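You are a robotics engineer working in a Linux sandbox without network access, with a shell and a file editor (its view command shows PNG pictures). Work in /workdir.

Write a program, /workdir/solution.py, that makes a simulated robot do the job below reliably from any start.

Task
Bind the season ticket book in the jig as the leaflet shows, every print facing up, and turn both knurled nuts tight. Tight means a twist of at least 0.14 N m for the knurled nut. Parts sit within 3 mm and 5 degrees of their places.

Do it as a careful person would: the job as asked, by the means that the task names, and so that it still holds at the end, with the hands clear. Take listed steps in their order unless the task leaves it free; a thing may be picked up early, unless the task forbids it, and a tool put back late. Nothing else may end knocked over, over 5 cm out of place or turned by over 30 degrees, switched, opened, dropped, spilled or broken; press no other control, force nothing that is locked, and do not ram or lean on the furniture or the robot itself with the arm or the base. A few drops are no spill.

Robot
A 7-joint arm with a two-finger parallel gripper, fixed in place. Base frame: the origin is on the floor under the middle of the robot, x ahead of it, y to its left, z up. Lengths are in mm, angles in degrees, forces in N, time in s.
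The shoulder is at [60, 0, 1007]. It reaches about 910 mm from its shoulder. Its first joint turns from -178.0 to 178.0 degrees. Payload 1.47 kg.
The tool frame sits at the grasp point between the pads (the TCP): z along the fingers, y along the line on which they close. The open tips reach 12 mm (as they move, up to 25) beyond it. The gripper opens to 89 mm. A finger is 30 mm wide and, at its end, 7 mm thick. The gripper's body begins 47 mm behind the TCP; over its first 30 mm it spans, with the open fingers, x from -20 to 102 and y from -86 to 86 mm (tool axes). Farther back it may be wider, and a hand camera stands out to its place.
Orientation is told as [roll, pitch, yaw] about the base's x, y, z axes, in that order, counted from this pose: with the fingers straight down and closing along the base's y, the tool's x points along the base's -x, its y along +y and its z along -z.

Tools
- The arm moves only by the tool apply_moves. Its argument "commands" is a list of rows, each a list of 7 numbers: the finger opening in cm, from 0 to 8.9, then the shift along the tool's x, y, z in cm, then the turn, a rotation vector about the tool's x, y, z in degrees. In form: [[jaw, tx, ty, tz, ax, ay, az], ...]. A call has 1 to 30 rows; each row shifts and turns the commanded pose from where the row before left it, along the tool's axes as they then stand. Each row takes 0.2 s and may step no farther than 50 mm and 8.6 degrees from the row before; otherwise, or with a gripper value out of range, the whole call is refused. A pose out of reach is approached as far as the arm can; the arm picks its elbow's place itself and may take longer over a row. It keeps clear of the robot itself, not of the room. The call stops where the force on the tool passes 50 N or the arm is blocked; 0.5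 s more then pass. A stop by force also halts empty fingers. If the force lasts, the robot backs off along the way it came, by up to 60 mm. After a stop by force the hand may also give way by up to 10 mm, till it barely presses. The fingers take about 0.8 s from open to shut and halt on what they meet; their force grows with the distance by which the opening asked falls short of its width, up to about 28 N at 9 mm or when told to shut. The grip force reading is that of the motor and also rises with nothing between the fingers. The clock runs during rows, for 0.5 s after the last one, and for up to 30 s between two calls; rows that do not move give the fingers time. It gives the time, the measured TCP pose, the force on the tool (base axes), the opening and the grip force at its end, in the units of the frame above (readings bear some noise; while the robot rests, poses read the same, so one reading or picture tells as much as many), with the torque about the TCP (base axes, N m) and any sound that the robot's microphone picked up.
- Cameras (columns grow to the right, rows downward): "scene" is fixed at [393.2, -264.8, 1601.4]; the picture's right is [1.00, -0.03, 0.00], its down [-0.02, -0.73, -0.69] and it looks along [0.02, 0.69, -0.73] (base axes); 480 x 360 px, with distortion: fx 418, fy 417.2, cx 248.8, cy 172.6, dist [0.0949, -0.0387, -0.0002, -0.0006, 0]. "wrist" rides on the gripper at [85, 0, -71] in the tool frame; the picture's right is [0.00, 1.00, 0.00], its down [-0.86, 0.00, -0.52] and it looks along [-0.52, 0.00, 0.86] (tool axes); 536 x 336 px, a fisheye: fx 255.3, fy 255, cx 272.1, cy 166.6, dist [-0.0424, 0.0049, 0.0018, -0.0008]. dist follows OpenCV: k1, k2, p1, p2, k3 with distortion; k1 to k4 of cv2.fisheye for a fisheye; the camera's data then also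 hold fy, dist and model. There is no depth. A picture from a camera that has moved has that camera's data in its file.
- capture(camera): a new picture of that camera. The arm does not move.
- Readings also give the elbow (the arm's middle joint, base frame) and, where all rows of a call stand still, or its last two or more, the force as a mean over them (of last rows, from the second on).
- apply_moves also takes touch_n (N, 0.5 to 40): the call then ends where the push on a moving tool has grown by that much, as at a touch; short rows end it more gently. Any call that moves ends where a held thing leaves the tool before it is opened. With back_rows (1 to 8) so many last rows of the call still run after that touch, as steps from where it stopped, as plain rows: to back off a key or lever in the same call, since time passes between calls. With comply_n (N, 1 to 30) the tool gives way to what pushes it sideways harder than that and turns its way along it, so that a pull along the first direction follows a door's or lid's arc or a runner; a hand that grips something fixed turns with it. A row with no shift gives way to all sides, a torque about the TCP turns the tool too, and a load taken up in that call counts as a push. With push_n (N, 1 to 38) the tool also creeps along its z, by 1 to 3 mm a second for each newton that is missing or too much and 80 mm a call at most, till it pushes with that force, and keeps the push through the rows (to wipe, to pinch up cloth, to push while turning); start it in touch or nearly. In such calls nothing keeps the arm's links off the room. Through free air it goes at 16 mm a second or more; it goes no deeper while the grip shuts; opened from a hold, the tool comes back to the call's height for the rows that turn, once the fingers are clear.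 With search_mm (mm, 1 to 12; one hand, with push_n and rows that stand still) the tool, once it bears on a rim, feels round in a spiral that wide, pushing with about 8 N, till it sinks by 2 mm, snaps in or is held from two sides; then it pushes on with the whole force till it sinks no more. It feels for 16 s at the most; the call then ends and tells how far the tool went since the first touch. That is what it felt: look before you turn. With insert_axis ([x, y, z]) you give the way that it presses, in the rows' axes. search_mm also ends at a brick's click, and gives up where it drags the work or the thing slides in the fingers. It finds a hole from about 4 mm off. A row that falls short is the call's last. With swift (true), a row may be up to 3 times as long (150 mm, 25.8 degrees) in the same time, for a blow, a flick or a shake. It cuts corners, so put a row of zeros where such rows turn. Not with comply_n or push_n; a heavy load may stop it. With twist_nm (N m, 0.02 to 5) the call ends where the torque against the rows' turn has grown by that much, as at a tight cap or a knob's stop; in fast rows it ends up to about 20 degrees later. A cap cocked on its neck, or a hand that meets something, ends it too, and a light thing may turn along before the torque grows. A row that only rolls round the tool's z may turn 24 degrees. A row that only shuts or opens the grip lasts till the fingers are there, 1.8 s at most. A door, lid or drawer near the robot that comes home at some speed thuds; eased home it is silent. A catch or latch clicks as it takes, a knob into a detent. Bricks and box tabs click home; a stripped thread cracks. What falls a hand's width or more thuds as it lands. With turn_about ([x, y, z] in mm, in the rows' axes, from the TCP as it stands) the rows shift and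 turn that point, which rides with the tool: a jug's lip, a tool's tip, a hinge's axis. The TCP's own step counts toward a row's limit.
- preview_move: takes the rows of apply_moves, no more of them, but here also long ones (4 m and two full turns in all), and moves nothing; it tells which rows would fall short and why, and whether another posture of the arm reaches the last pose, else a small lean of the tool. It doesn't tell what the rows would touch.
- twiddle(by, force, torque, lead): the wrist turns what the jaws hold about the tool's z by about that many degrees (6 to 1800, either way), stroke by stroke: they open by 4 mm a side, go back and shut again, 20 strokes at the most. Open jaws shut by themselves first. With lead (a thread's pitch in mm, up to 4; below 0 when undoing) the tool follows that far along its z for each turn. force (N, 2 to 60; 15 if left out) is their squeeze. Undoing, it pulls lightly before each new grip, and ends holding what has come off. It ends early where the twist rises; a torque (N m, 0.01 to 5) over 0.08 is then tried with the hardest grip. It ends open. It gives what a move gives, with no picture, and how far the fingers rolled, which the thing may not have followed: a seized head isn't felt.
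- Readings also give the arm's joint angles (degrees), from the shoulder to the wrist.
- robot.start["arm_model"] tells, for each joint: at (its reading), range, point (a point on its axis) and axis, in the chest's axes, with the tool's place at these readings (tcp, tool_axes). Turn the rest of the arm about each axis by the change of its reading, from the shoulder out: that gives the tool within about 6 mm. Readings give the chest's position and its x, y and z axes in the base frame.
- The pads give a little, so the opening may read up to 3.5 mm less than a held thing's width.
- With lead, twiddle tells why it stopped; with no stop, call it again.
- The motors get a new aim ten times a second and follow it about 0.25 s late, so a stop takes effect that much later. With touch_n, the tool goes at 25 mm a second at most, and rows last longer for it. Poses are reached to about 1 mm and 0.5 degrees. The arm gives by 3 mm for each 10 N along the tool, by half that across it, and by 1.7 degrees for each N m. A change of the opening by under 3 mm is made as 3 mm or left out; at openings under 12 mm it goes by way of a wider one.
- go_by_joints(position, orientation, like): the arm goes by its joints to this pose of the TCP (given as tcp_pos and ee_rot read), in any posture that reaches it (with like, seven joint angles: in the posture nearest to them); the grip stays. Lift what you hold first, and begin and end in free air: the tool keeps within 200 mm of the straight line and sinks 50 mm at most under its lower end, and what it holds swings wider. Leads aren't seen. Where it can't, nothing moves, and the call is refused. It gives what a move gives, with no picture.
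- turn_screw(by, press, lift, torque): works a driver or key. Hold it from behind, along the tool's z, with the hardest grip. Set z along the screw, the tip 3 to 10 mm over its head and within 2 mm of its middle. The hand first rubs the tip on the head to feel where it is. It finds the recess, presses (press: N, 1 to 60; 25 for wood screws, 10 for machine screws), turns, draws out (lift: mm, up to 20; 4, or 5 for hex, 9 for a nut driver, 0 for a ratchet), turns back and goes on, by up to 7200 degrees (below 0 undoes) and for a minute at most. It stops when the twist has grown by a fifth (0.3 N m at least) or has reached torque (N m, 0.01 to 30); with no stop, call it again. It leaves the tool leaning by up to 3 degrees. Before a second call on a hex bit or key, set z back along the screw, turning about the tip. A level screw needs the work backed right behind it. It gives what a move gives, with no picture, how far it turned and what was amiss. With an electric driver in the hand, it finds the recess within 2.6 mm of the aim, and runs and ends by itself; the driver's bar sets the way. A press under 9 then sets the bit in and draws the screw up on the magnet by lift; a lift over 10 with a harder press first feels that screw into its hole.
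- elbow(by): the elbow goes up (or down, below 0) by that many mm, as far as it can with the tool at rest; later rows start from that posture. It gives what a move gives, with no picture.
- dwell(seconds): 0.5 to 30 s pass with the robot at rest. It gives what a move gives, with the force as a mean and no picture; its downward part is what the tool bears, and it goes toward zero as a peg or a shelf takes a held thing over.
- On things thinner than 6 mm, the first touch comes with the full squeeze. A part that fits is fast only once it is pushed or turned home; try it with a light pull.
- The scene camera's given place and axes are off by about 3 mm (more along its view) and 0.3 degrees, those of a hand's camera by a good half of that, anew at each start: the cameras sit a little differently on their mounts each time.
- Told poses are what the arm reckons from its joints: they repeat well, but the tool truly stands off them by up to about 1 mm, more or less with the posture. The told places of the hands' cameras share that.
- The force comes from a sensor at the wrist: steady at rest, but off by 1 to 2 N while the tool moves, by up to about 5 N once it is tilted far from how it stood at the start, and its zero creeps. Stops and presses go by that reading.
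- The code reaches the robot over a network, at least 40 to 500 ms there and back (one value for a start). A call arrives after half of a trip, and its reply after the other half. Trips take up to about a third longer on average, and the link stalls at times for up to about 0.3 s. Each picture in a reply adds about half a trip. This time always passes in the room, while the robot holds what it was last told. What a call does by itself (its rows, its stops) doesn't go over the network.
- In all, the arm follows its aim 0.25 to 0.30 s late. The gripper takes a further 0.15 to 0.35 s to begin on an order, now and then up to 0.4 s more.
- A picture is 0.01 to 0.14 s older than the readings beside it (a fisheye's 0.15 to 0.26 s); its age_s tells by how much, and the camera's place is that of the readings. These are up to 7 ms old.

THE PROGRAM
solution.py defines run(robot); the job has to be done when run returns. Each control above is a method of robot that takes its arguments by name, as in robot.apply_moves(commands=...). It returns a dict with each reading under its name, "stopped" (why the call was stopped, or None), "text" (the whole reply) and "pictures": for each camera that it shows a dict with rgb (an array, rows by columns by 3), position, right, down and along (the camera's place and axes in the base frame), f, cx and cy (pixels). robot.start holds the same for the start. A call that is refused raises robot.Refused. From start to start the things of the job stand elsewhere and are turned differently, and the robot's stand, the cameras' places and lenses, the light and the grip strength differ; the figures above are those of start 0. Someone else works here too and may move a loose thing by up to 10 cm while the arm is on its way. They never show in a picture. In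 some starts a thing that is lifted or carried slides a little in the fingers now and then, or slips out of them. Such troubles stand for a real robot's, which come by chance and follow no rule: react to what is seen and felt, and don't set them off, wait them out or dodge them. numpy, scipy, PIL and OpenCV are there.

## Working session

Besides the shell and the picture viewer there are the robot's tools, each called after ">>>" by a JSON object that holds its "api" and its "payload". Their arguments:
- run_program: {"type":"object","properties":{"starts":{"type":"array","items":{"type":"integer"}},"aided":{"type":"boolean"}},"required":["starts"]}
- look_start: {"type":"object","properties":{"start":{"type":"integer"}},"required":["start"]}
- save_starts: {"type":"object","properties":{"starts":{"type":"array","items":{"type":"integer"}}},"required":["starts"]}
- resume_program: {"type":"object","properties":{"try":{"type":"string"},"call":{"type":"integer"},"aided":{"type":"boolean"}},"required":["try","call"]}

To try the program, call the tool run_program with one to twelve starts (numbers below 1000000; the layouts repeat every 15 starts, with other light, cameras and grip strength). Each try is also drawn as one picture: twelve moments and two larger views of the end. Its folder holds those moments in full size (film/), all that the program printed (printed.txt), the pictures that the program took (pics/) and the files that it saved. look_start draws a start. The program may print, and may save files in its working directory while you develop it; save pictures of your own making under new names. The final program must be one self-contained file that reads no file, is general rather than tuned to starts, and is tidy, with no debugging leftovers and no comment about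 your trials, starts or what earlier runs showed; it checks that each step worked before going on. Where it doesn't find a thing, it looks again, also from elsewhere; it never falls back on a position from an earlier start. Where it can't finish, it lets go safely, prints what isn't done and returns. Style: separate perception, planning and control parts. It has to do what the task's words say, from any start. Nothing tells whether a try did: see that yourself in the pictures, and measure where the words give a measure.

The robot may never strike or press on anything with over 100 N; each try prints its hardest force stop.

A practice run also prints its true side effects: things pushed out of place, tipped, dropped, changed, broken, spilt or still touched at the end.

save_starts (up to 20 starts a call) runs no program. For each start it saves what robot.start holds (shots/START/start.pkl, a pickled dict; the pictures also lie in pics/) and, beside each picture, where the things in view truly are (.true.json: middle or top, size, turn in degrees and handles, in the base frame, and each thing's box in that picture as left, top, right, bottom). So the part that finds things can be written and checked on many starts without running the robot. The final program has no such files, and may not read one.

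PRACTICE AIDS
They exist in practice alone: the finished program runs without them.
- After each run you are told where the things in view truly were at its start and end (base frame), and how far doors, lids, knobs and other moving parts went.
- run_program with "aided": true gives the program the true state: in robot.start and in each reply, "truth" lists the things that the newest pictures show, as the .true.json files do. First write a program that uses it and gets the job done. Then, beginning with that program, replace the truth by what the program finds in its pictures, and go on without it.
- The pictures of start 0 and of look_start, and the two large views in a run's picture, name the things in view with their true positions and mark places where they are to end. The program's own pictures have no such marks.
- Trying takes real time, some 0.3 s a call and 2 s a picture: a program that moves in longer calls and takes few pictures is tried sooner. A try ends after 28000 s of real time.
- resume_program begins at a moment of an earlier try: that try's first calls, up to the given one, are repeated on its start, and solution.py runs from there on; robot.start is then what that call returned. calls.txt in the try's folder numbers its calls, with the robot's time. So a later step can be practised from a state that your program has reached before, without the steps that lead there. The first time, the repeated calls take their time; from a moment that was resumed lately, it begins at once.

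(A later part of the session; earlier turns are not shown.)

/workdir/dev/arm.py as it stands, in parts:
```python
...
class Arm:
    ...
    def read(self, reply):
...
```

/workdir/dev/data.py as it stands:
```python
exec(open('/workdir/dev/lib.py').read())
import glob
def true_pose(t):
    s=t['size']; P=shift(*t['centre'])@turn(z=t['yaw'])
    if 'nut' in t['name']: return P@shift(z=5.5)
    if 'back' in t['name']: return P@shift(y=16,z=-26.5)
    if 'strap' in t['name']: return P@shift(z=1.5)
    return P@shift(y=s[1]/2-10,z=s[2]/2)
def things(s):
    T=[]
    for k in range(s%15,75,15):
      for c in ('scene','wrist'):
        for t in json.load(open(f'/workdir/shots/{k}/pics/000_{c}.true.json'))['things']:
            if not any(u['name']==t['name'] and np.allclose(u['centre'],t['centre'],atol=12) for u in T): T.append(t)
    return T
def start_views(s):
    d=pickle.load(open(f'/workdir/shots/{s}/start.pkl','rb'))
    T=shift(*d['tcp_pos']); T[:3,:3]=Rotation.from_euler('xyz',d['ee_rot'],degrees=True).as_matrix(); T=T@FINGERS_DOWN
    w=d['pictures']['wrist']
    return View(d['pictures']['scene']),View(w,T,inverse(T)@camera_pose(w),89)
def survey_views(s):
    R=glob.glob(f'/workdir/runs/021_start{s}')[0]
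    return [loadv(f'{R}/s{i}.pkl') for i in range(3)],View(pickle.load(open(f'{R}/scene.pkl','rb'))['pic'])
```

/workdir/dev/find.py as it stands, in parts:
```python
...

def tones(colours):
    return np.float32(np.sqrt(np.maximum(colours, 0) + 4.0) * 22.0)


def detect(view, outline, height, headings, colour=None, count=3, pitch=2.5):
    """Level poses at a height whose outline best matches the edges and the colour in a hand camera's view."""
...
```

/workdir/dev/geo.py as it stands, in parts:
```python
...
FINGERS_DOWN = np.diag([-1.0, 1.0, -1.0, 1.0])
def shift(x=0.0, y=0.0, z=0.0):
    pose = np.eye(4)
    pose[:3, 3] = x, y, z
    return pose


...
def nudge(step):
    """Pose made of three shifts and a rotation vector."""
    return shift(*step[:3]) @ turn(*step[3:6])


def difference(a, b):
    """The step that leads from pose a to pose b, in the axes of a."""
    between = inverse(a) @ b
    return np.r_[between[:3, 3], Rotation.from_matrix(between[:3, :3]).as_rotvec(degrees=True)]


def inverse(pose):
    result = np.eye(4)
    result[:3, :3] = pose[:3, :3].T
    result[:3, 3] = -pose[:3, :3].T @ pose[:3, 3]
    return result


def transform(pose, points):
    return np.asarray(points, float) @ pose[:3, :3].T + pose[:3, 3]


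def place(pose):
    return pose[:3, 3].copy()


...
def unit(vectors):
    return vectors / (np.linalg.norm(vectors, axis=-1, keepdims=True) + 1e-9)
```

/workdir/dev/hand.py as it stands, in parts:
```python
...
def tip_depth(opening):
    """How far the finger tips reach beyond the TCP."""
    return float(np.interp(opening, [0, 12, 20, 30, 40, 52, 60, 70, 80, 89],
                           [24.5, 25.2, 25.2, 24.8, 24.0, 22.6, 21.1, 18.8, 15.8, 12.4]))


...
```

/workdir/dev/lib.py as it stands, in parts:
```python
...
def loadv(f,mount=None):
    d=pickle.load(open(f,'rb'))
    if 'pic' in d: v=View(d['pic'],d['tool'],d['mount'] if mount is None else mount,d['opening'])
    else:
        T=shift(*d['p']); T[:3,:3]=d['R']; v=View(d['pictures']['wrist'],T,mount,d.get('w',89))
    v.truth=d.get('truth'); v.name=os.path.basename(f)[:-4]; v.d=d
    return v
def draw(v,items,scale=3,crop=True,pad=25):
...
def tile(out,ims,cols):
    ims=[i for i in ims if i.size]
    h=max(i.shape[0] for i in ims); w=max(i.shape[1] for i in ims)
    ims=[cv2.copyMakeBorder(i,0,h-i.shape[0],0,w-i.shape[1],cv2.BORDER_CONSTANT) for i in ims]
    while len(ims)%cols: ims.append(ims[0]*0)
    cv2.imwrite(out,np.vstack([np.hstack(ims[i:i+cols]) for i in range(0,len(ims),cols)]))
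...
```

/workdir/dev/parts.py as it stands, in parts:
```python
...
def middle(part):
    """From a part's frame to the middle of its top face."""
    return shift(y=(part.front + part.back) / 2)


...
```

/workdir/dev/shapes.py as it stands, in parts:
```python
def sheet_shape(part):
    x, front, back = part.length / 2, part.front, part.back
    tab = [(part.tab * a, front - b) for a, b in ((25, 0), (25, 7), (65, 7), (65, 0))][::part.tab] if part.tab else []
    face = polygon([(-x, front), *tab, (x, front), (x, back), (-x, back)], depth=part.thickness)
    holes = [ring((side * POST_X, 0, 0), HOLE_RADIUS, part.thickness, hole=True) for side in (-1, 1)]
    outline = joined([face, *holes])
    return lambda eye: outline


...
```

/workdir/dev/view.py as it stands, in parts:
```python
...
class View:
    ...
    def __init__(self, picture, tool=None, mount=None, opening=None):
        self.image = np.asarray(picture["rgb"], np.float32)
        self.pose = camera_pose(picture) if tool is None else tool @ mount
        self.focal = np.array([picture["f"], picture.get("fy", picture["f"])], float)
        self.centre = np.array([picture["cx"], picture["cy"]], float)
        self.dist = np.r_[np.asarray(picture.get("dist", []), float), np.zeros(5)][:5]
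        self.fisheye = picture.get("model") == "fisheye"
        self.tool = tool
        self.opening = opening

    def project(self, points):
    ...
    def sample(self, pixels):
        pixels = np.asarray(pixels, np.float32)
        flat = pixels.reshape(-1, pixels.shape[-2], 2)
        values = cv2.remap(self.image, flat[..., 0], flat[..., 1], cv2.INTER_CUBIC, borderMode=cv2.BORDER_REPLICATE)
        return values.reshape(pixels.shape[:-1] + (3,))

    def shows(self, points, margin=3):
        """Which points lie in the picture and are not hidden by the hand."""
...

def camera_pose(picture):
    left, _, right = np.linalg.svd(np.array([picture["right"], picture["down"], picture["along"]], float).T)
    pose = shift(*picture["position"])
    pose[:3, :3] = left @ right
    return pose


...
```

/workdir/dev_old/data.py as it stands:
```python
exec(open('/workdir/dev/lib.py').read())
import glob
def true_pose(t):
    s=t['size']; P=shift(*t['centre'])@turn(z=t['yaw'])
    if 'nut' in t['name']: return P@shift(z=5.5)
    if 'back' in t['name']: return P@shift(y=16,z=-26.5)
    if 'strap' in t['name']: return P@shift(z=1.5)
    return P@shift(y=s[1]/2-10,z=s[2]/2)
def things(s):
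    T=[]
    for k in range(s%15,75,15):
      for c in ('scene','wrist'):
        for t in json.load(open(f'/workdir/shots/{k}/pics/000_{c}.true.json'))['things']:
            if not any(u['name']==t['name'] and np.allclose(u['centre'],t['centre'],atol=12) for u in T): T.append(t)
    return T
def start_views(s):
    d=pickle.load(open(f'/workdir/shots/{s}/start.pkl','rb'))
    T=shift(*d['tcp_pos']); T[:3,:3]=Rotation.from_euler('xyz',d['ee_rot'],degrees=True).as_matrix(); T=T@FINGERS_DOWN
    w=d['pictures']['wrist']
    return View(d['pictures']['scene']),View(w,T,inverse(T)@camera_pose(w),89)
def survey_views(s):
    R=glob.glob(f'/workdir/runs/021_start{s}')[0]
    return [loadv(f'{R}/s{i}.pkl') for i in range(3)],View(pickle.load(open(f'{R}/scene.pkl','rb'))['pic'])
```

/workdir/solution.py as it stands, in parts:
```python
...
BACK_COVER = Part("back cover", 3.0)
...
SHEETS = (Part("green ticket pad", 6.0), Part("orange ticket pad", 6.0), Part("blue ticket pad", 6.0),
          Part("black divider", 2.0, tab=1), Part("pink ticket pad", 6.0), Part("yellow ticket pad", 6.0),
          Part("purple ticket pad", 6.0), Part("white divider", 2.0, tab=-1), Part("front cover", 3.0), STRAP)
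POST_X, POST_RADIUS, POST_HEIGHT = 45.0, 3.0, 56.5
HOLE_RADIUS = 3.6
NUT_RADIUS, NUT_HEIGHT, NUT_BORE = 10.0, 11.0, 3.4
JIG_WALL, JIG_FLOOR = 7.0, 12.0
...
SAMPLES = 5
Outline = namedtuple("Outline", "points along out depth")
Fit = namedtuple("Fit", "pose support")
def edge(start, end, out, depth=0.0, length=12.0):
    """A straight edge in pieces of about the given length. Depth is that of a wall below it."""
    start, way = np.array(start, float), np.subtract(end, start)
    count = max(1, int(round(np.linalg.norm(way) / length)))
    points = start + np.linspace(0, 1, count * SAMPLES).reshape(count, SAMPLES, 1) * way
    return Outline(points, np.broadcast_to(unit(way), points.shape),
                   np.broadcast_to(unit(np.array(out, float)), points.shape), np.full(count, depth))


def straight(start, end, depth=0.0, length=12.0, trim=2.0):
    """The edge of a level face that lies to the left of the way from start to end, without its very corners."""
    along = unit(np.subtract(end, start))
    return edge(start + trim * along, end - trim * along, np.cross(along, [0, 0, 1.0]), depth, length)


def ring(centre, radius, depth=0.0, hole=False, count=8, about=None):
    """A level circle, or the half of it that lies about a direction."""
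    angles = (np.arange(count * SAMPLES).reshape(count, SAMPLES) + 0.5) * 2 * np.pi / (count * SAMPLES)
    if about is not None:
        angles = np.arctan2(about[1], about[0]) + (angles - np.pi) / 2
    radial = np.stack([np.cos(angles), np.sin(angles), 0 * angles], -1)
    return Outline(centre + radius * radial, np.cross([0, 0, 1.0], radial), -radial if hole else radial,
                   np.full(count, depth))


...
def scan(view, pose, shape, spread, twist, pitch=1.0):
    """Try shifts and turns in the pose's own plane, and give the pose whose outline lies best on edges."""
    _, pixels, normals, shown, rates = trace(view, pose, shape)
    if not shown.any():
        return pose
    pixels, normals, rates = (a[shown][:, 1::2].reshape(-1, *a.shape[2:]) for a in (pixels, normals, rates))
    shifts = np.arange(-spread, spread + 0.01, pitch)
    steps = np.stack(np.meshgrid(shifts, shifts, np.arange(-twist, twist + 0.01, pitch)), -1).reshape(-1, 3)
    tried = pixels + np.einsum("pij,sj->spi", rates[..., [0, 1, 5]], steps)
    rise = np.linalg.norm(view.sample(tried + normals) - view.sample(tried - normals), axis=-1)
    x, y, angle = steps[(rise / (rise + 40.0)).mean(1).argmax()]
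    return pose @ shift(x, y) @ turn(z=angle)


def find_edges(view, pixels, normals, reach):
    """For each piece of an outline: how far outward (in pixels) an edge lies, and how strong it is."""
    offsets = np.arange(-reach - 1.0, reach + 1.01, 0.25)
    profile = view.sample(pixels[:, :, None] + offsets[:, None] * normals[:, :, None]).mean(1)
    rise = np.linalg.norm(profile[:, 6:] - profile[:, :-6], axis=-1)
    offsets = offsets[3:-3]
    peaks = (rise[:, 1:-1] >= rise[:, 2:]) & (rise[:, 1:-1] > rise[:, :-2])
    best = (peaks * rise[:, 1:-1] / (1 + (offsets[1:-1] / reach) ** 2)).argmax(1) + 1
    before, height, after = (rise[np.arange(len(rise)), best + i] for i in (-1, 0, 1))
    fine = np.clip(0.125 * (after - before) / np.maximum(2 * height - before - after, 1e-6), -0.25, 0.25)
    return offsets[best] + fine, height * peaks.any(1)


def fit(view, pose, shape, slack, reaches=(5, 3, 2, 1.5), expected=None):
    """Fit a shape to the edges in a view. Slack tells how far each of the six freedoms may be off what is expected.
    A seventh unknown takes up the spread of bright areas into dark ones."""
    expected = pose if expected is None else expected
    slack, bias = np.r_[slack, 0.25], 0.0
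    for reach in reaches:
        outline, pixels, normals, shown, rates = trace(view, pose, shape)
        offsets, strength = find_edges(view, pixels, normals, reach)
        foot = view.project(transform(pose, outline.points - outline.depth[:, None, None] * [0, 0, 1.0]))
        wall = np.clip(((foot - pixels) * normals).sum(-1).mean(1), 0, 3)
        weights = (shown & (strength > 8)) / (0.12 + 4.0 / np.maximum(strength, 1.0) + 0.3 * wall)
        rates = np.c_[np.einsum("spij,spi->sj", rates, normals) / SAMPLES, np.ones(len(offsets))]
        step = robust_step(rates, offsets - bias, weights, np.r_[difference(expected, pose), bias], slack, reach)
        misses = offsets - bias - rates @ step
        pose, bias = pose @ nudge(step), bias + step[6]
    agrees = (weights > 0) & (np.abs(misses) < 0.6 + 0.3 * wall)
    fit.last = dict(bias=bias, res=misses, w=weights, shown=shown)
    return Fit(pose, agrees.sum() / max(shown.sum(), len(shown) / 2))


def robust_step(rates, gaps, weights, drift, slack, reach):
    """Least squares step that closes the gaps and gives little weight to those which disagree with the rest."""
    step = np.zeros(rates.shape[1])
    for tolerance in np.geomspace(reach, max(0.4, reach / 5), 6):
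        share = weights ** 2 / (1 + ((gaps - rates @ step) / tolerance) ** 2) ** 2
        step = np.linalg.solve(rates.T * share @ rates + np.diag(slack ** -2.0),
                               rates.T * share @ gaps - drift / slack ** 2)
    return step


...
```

```bash
cd /workdir; cat > dev/fit.py <<'E'


SAMPLES = 5
Outline = namedtuple("Outline", "points along out depth")
Fit = namedtuple("Fit", "pose support score")


def edge(start, end, out, depth=0.0, length=12.0):
    """A straight edge in pieces of about the given length. Depth is that of a wall below it."""
    start, way = np.array(start, float), np.subtract(end, start)
    count = max(1, int(round(np.linalg.norm(way) / length)))
    points = start + np.linspace(0, 1, count * SAMPLES).reshape(count, SAMPLES, 1) * way
    return Outline(points, np.broadcast_to(unit(way), points.shape),
                   np.broadcast_to(unit(np.array(out, float)), points.shape), np.full(count, depth))


def straight(start, end, depth=0.0, length=12.0, trim=2.0):
    """The edge of a level face that lies to the left of the way from start to end, without its very corners."""
    along = unit(np.subtract(end, start))
    return edge(start + trim * along, end - trim * along, np.cross(along, [0, 0, 1.0]), depth, length)


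def ring(centre, radius, depth=0.0, hole=False, count=8, about=None):
    """A level circle, or the half of it that lies about a direction."""
    angles = (np.arange(count * SAMPLES).reshape(count, SAMPLES) + 0.5) * 2 * np.pi / (count * SAMPLES)
    if about is not None:
        angles = np.arctan2(about[1], about[0]) + (angles - np.pi) / 2
    radial = np.stack([np.cos(angles), np.sin(angles), 0 * angles], -1)
    return Outline(centre + radius * radial, np.cross([0, 0, 1.0], radial), -radial if hole else radial,
                   np.full(count, depth))


def joined(outlines):
    return Outline(*map(np.concatenate, zip(*outlines)))


def polygon(corners, **options):
    corners = [np.array([x, y, 0.0]) for x, y in corners]
    return joined(straight(a, b, **options) for a, b in zip(corners, corners[1:] + corners[:1]))


def in_picture(view, pose, outline):
    """An outline's pixels, its outward normals there, and how many pixels wide the wall below each piece shows."""
    pixels, along, out, foot = (view.project(transform(pose, outline.points + step)) for step in
                                (0, 0.1 * outline.along, 0.1 * outline.out, -outline.depth[:, None, None] * [0, 0, 1]))
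    normals = unit((along - pixels)[..., ::-1] * [1, -1])
    normals *= np.sign((normals * (out - pixels)).sum(-1, keepdims=True))
    return pixels, normals, np.maximum(((foot - pixels) * normals).sum(-1).mean(1), 0)


def trace(view, pose, shape):
    """The pieces of a shape's outline that a view shows: their pixels, normals and vagueness, how the pixels move
    with each freedom of the pose, and the share of the outline that they are. A wide wall shows its foot as well."""
    outline = shape(transform(inverse(pose), place(view.pose)))
    wall = in_picture(view, pose, outline)[2]
    wide = wall > 3
    feet = outline._replace(points=outline.points - outline.depth[:, None, None] * [0, 0, 1])
    outline = joined([outline, Outline(*(a[wide] for a in feet))])
    vague = np.r_[np.where(wide, 1.0, wall), np.ones(wide.sum())]
    pixels, normals, _ = in_picture(view, pose, outline)
    rates = np.stack([view.project(transform(pose @ nudge(step), outline.points)) - pixels
                      for step in 0.01 * np.eye(6)], -1) / 0.01
    shown = view.shows(transform(pose, outline.points)).all(1)
    return pixels[shown], normals[shown], vague[shown], rates[shown], shown.mean()


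def contrast(view, pixels, normals, span):
    """How well the colours on the two sides of outline points differ, from 0 to 1."""
    rise = np.linalg.norm(view.tones(pixels + span * normals) - view.tones(pixels - span * normals), axis=-1)
    return (rise / (rise + 30.0)).mean(-1)


def roam(view, pose, shape, slack, random):
    """Draw ever closer clouds of poses, and give the one whose outline lies best on edges."""
    spread = np.diag(np.square(slack))
    for _ in range(8):
        pixels, normals, _, rates, share = trace(view, pose, shape)
        if share < 0.2:
            break
        pixels, normals, rates = (a[:, 1::2].reshape(-1, *a.shape[2:]) for a in (pixels, normals, rates))
        steps = random.multivariate_normal(np.zeros(6), spread, 400)
        moves = np.einsum("pij,sj->spi", rates, steps)
        span = np.clip(0.5 * (moves * normals).sum(-1).std(), 1.0, 6.0)
        best = steps[np.argsort(-contrast(view, pixels + moves, normals, span))[:25]]
        pose, spread = pose @ nudge(best.mean(0)), 0.8 * np.cov(best.T) + 0.2 * spread
    return pose


def find_edges(view, pixels, normals, reach):
    """For each piece of an outline: how far outward (in pixels) an edge lies, and how strong it is."""
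    offsets = np.arange(-reach - 1.0, reach + 1.01, 0.25)
    profile = view.sample(pixels[:, :, None] + offsets[:, None] * normals[:, :, None]).mean(1)
    rise = np.linalg.norm(profile[:, 6:] - profile[:, :-6], axis=-1)
    offsets = offsets[3:-3]
    peaks = (rise[:, 1:-1] >= rise[:, 2:]) & (rise[:, 1:-1] > rise[:, :-2])
    best = (peaks * rise[:, 1:-1] / (1 + (offsets[1:-1] / reach) ** 2)).argmax(1) + 1
    before, height, after = (rise[np.arange(len(rise)), best + i] for i in (-1, 0, 1))
    fine = np.clip(0.125 * (after - before) / np.maximum(2 * height - before - after, 1e-6), -0.25, 0.25)
    return offsets[best] + fine, height * peaks.any(1)


def refine(view, pose, shape, expected, slack):
    """Pull a shape onto the nearest edges. A seventh unknown takes up the spread of bright areas into dark ones."""
    slack, bias = np.r_[slack, 0.25], 0.0
    for reach in (3.0, 2.0, 1.5):
        pixels, normals, vague, rates, share = trace(view, pose, shape)
        if share < 0.2:
            return Fit(pose, 0.0, 0.0)
        offsets, strength = find_edges(view, pixels, normals, reach)
        weights = (strength > 6) / (0.12 + 4.0 / np.maximum(strength, 1.0) + 0.3 * vague)
        across = np.c_[np.einsum("spij,spi->sj", rates, normals) / SAMPLES, np.ones(len(offsets))]
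        step = robust_step(across, offsets - bias, weights, np.r_[difference(expected, pose), bias], slack, reach)
        misses = offsets - bias - across @ step
        pose, bias = pose @ nudge(step), bias + step[6]
    support = np.mean((weights > 0) & (np.abs(misses) < 0.6 + 0.3 * vague)) * min(1.0, 2 * share)
    sharpness = contrast(view, pixels + rates @ step[:6], normals, 1.0).mean()
    return Fit(pose, support, support + sharpness - 0.002 * np.sum((difference(expected, pose) / slack[:6]) ** 2))


def robust_step(rates, gaps, weights, drift, slack, reach):
    """Least squares step that closes the gaps and gives little weight to those which disagree with the rest."""
    step = np.zeros(rates.shape[1])
    for tolerance in np.geomspace(reach, max(0.4, reach / 5), 6):
        share = weights ** 2 / (1 + ((gaps - rates @ step) / tolerance) ** 2) ** 2
        step = np.linalg.solve(rates.T * share @ rates + np.diag(slack ** -2.0),
                               rates.T * share @ gaps - drift / slack ** 2)
    return step


def fit(view, expected, shape, slack, tries=4):
    """The best fit of a shape to a view. Slack tells how far each of the six freedoms may be off what is expected."""
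    random = np.random.default_rng(int(view.image.sum()))
    starts = [expected] + [roam(view, expected, shape, slack, random) for _ in range(tries)]
    return max((refine(view, start, shape, expected, slack) for start in starts), key=lambda f: f.score)
E
python3 - <<'E'
import re
s=open('/workdir/dev/view.py').read()
s=s.replace('''        self.image = np.asarray(picture["rgb"], np.float32)
''','''        self.image = np.asarray(picture["rgb"], np.float32)
        self.toned = tones(cv2.GaussianBlur(self.image, (0, 0), 0.6))
''')
s=s.replace('''        pixels = np.asarray(pixels, np.float32)
        flat = pixels.reshape(-1, pixels.shape[-2], 2)
        values = cv2.remap(self.image, flat[..., 0], flat[..., 1], cv2.INTER_CUBIC, borderMode=cv2.BORDER_REPLICATE)
        return values.reshape(pixels.shape[:-1] + (3,))
''','''        return look_up(self.image, pixels, cv2.INTER_CUBIC)

    def tones(self, pixels):
        return look_up(self.toned, pixels, cv2.INTER_LINEAR)
''')
s=s.replace('''def camera_pose(''','''def look_up(image, pixels, interpolation):
    flat = np.asarray(pixels, np.float32).reshape(-1, pixels.shape[-2], 2)
    values = cv2.remap(image, flat, None, interpolation, borderMode=cv2.BORDER_REPLICATE)
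    return values.reshape(pixels.shape[:-1] + (3,))


def tones(colours):
    """Colours on a scale on which steps between dark ones count for more."""
    return np.float32(np.sqrt(np.maximum(colours, 0) + 4.0) * 22.0)


def camera_pose(''')
open('/workdir/dev/view.py','w').write(s)
s=open('/workdir/dev/find.py').read()
s=s.replace('''def tones(colours):
    return np.float32(np.sqrt(np.maximum(colours, 0) + 4.0) * 22.0)


''','')
open('/workdir/dev/find.py','w').write(s)
s=open('/workdir/dev/shapes.py').read()
s=s.replace("HOLE_RADIUS, part.thickness, hole=True)","HOLE_RADIUS, hole=True)")
open('/workdir/dev/shapes.py','w').write(s)
E
cat > dev/t11.py <<'E'
import os; os.environ['PARTS']='geo parts hand view fit shapes find'
exec(open('/workdir/dev/data.py').read())
import time
R='/workdir/runs/017_start0/'
cases=[('007_held',0),('009_beside-35',0),('011_over',0),('014_held',1),('016_beside-35',1),('020_over',1),('030_held',3),('031_beside-50',3),('032_beside-35',3),('044_held',5),('051_held',6),('062_held',8),('063_beside-50',8),('066_over',8)]
rng=np.random.default_rng(1); ims=[]
for n,k in cases:
    v=loadv(R+n+'.pkl'); part=SHEETS[k]; sh=sheet_shape(part)
    P=v.tool@inverse(shift(y=-16,z=-part.thickness-6)@FINGERS_DOWN@shift(z=-tip_depth(50)))@middle(part)
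    shm=lambda eye: sh(eye)._replace(points=sh(eye).points+[0,16,0])
    sl=np.array([2,.4,3,6,3,.4]); F=[]; t0=time.time()
    for i in range(10):
        F.append(fit(v,P@nudge(rng.normal(size=6)*sl*(i>0)),shm,sl))
    b=max(F,key=lambda f:f.score); e=np.array([difference(b.pose,f.pose) for f in F])
    print(n,difference(P,b.pose),'sup %.2f sc %.2f'%(b.support,b.score),'bad',int((np.abs(e)>[.5,.5,.7,1.5,1,.5]).any(1).sum()),'max',np.abs(e).max(0),round((time.time()-t0)/10,2))
    ims.append(draw(v,[(b.pose,shm(None))],scale=2,pad=10))
tile('/workdir/v/a.png',ims,5)
E
python3 dev/t11.py
```

```text
007_held [ 1.41 -0.04 -0.13  0.26 -0.19 -0.02] sup 0.93 sc 1.70 bad 0 max [0.02 0.01 0.01 0.06 0.01 0.01] 0.26
009_beside-35 [ 1.36  0.03 -0.17 -0.03 -0.38 -0.06] sup 0.95 sc 1.70 bad 0 max [0.01 0.01 0.02 0.04 0.01 0.01] 0.21
011_over [ 1.36 -0.   -0.14  0.1  -0.35  0.01] sup 0.98 sc 1.71 bad 0 max [0.01 0.02 0.04 0.08 0.01 0.01] 0.2
014_held [ 0.54  0.01 -2.52  0.56 -0.01 -0.04] sup 1.00 sc 1.67 bad 0 max [0.09 0.02 0.02 0.1  0.07 0.02] 0.2
016_beside-35 [ 0.58 -0.   -2.35 -0.14 -0.05 -0.1 ] sup 0.97 sc 1.67 bad 0 max [0.13 0.03 0.07 0.07 0.02 0.02] 0.21
020_over [ 0.51 -0.02 -2.31  0.05 -0.04 -0.07] sup 1.00 sc 1.71 bad 0 max [0.03 0.01 0.02 0.05 0.01 0.01] 0.2
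030_held [ 1.67 -0.03  1.03  0.18 -0.44 -0.19] sup 0.95 sc 1.66 bad 0 max [0.01 0.02 0.02 0.06 0.01 0.02] 0.21
031_beside-50 [ 1.21 -0.07 -2.45 -1.17 -0.23 -0.23] sup 0.92 sc 1.60 bad 9 max [0.05 0.22 0.82 0.32 0.95 0.26] 0.25
032_beside-35 [ 1.27 -0.13 -3.63  1.36  1.    0.02] sup 0.79 sc 1.44 bad 0 max [0.04 0.01 0.02 0.03 0.01 0.02] 0.2
044_held [ 0.57 -0.03 -0.45  0.41 -0.08  0.15] sup 1.00 sc 1.75 bad 0 max [0.03 0.01 0.01 0.06 0.01 0.01] 0.21
051_held [ 1.39 -0.04  0.32  0.42  0.16 -0.3 ] sup 1.00 sc 1.72 bad 0 max [0.02 0.02 0.02 0.07 0.01 0.01] 0.22
062_held [-2.67  0.06  0.42 -0.59 -0.3  -0.24] sup 0.89 sc 1.55 bad 7 max [0.22 0.1  1.55 0.32 0.46 0.27] 0.21
063_beside-50 [-3.04  0.09  1.11 -1.52 -0.1  -0.22] sup 0.84 sc 1.52 bad 0 max [0.05 0.04 0.02 0.13 0.01 0.05] 0.18
066_over [-3.13 -0.01  0.92 -0.29  0.03 -0.2 ] sup 0.92 sc 1.61 bad 1 max [ 0.85  0.5   3.87 10.14  0.89  0.15] 0.19
```

View /workdir/v/a.png

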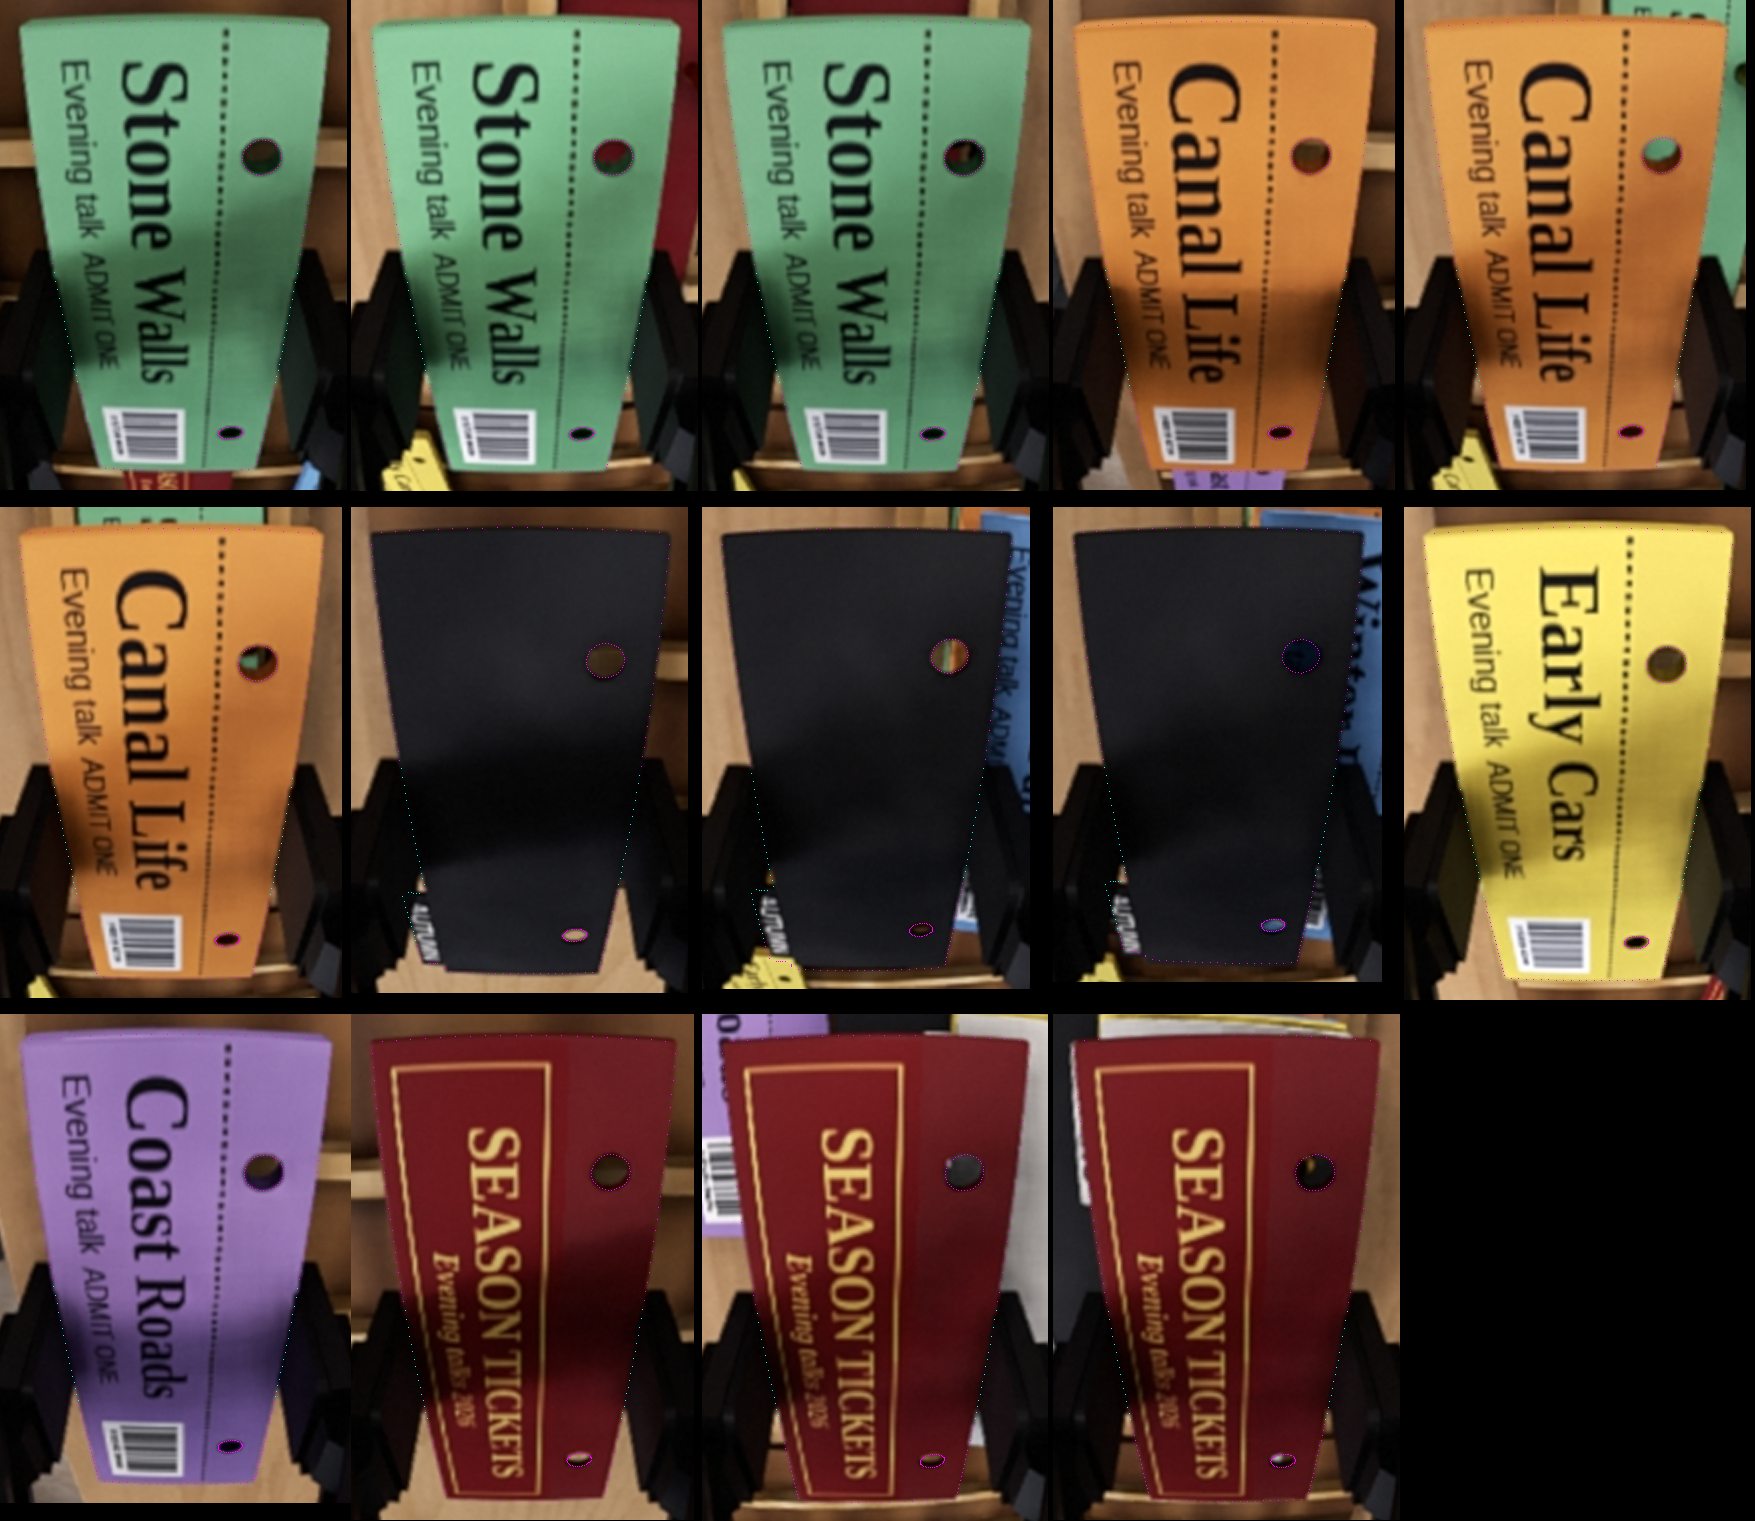

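```bash
cd /workdir; python3 - <<'E'
s=open('/workdir/dev/fit.py').read()
old=s[s.index('    wide = wall > 3\n'):s.index('    pixels, normals, _ = in_picture')]
new='''    wide, drop = wall > 3, outline.depth[:, None, None] * [0, 0, 1]
    tops = outline._replace(points=outline.points - 0.5 * drop * ((wall > 0) & ~wide)[:, None, None])
    feet = outline._replace(points=outline.points - drop)
    outline = joined([tops, Outline(*(a[wide] for a in feet))])
    vague = np.r_[np.where(wide, 1.0, wall), np.ones(wide.sum())]
'''
s=s.replace(old,new)
open('/workdir/dev/fit.py','w').write(s)
E
cat > dev/shapes.py <<'E'


def face_outline(part):
    x, front, back = part.length / 2, part.front, part.back
    tab = [(part.tab * a, front - b) for a, b in ((25, 0), (25, 7), (65, 7), (65, 0))][::part.tab] if part.tab else []
    return polygon([(-x, front), *tab, (x, front), (x, back), (-x, back)], depth=part.thickness)


def flanks(eye, axis, radius, low, high):
    """The two upright lines that bound a cylinder as seen from the eye."""
    across = np.cross(unit((axis - eye) * [1, 1, 0]), [0, 0, 1.0])
    return joined(edge(axis + out * radius + [0, 0, low], axis + out * radius + [0, 0, high], out, length=5.0)
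                  for out in (across, -across))


def post_outline(eye, x):
    """The sides of a post's thread and the far rim of its tip."""
    foot, top = np.array([x, 0, 0]), POST_HEIGHT - 0.7
    return joined([flanks(eye, foot, POST_RADIUS, top - 15.0, top),
                   ring(foot + [0, 0, top], POST_RADIUS, count=4, about=foot - eye)])


def shape_of(part, threaded=False):
    """A part's shape: a function that gives its outline as seen from an eye. Posts hide a threaded sheet's holes."""
    if part is NUT:
        rings = [ring((0, 0, 0), NUT_RADIUS, NUT.thickness, count=12), ring((0, 0, 0), NUT_BORE, hole=True)]
        return lambda eye: joined([*rings, flanks(eye, np.zeros(3), NUT_RADIUS, 1.0 - NUT.thickness, -1.0)])
    face = face_outline(part)
    if part is BACK_COVER:
        return lambda eye: joined([face, post_outline(eye, -POST_X), post_outline(eye, POST_X)])
    outline = joined([face] + [ring((x, 0, 0), HOLE_RADIUS, hole=True) for x in (-POST_X, POST_X) if not threaded])
    return lambda eye: outline


def jig_shape(eye=None):
    """The label and the outer edges of the walls and the base. The frame lies in the middle of the pocket's floor."""
    label = polygon([(-30, 30), (30, 30), (30, 40), (-30, 40)], trim=1.0)
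    ends = [edge((x, 31, 0), (x, 39, 0), (x, 0, 0), length=3.0) for x in (-30, 30)]
    base = polygon([(-94.7, -41.7), (94.7, -41.7), (94.7, 41.7), (-94.7, 41.7)], depth=JIG_FLOOR, length=20.0)
    walls = []
    for side in (-1, 1):
        corners = [(side * x, side * y, JIG_WALL)
                   for x, y in ((40, -28), (40, -34.7), (82.7, -34.7), (82.7, 34.7), (40, 34.7), (40, 28))]
        walls += [straight(a, b, trim=1.0) for a, b in zip(corners, corners[1:])]
    return joined([label, *ends, base, *walls])


def finger_shape(opening):
    """The edges of the wide open fingers that the hand's camera sees against the background, in the tool frame."""
    edges = []
    for side in (-1, 1):
        y = side * (opening / 2 + np.array([7.6, 8.45, 0.75, 0.2, 3.5, 6.0]))
        edges += [edge((15, y[0], -2), (15, y[0], 8), (0, side, 0), length=5.0),
                  edge((15, y[1], -22), (15, y[1], -8), (0, side, 0), length=5.0),
                  edge((-12, y[2], 11), (11, y[2], 11), (0, -side, 0), length=5.0),
                  edge((-14, y[3], -14), (-14, y[3], 8), (0, -side, 0), length=5.0),
                  edge((15, y[4], 10.1), (15, y[5], 10.1), (0, 0, 1))]
    outline = joined(edges)
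    return lambda eye: outline
E
cat > dev/t12.py <<'E'
import os; os.environ['PARTS']='geo parts hand view fit shapes find'
exec(open('/workdir/dev/data.py').read())
for s in range(12):
    W,S=survey_views(s); o=[]
    for v in W:
        op=v.opening; v.opening=None
        f=fit(v,v.tool,finger_shape(op),np.array([2.5,2.5,2.5,.01,.01,.01])); o.append(f'{difference(v.tool,f.pose)[:3]} {f.support:.2f}')
    print(s,*o)
E
python3 dev/t12.py
```

```text
0 [-0.52 -1.39 -0.35] 1.00 [-0.47 -1.39 -0.3 ] 1.00 [-0.45 -1.35 -0.36] 1.00
1 [ 1.01 -0.67 -0.59] 1.00 [ 1.1  -0.7  -0.58] 0.80 [ 1.06 -0.69 -0.66] 1.00
2 [ 1.54 -0.88  0.09] 1.00 [ 1.65 -0.88 -0.12] 0.90 [ 1.59 -0.86 -0.13] 0.97
3 [-3.53  0.65  3.27] 1.00 [-3.55  0.68  3.41] 1.00 [-3.56  0.67  3.4 ] 1.00
4 [-0.22 -1.58 -2.43] 0.97 [-0.22 -1.56 -2.36] 0.97 [-0.21 -1.58 -2.39] 1.00
5 [-1.63  0.    0.44] 1.00 [-1.65  0.01  0.48] 0.90 [-1.62  0.02  0.43] 1.00
6 [ 1.07 -0.2  -1.16] 1.00 [ 1.13 -0.18 -1.23] 0.90 [ 1.08 -0.17 -1.19] 0.97
7 [-0.11 -0.53  0.77] 0.97 [-0.05 -0.57  0.84] 1.00 [-0.12 -0.56  0.84] 1.00
8 [-0.57 -0.05 -0.75] 1.00 [-0.61 -0.07 -0.72] 0.90 [-0.6  -0.05 -0.72] 1.00
9 [-0.92 -1.89  0.49] 0.97 [-0.95 -1.92  0.68] 0.93 [-0.95 -1.87  0.59] 0.97
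10 [-4.5   0.29  4.48] 1.00 [-4.44  0.31  4.46] 0.93 [-4.47  0.29  4.47] 1.00
11 [-2.75 -1.01 -0.69] 0.93 [-2.56 -0.92 -0.74] 0.93 [-2.62 -0.98 -0.76] 1.00
```

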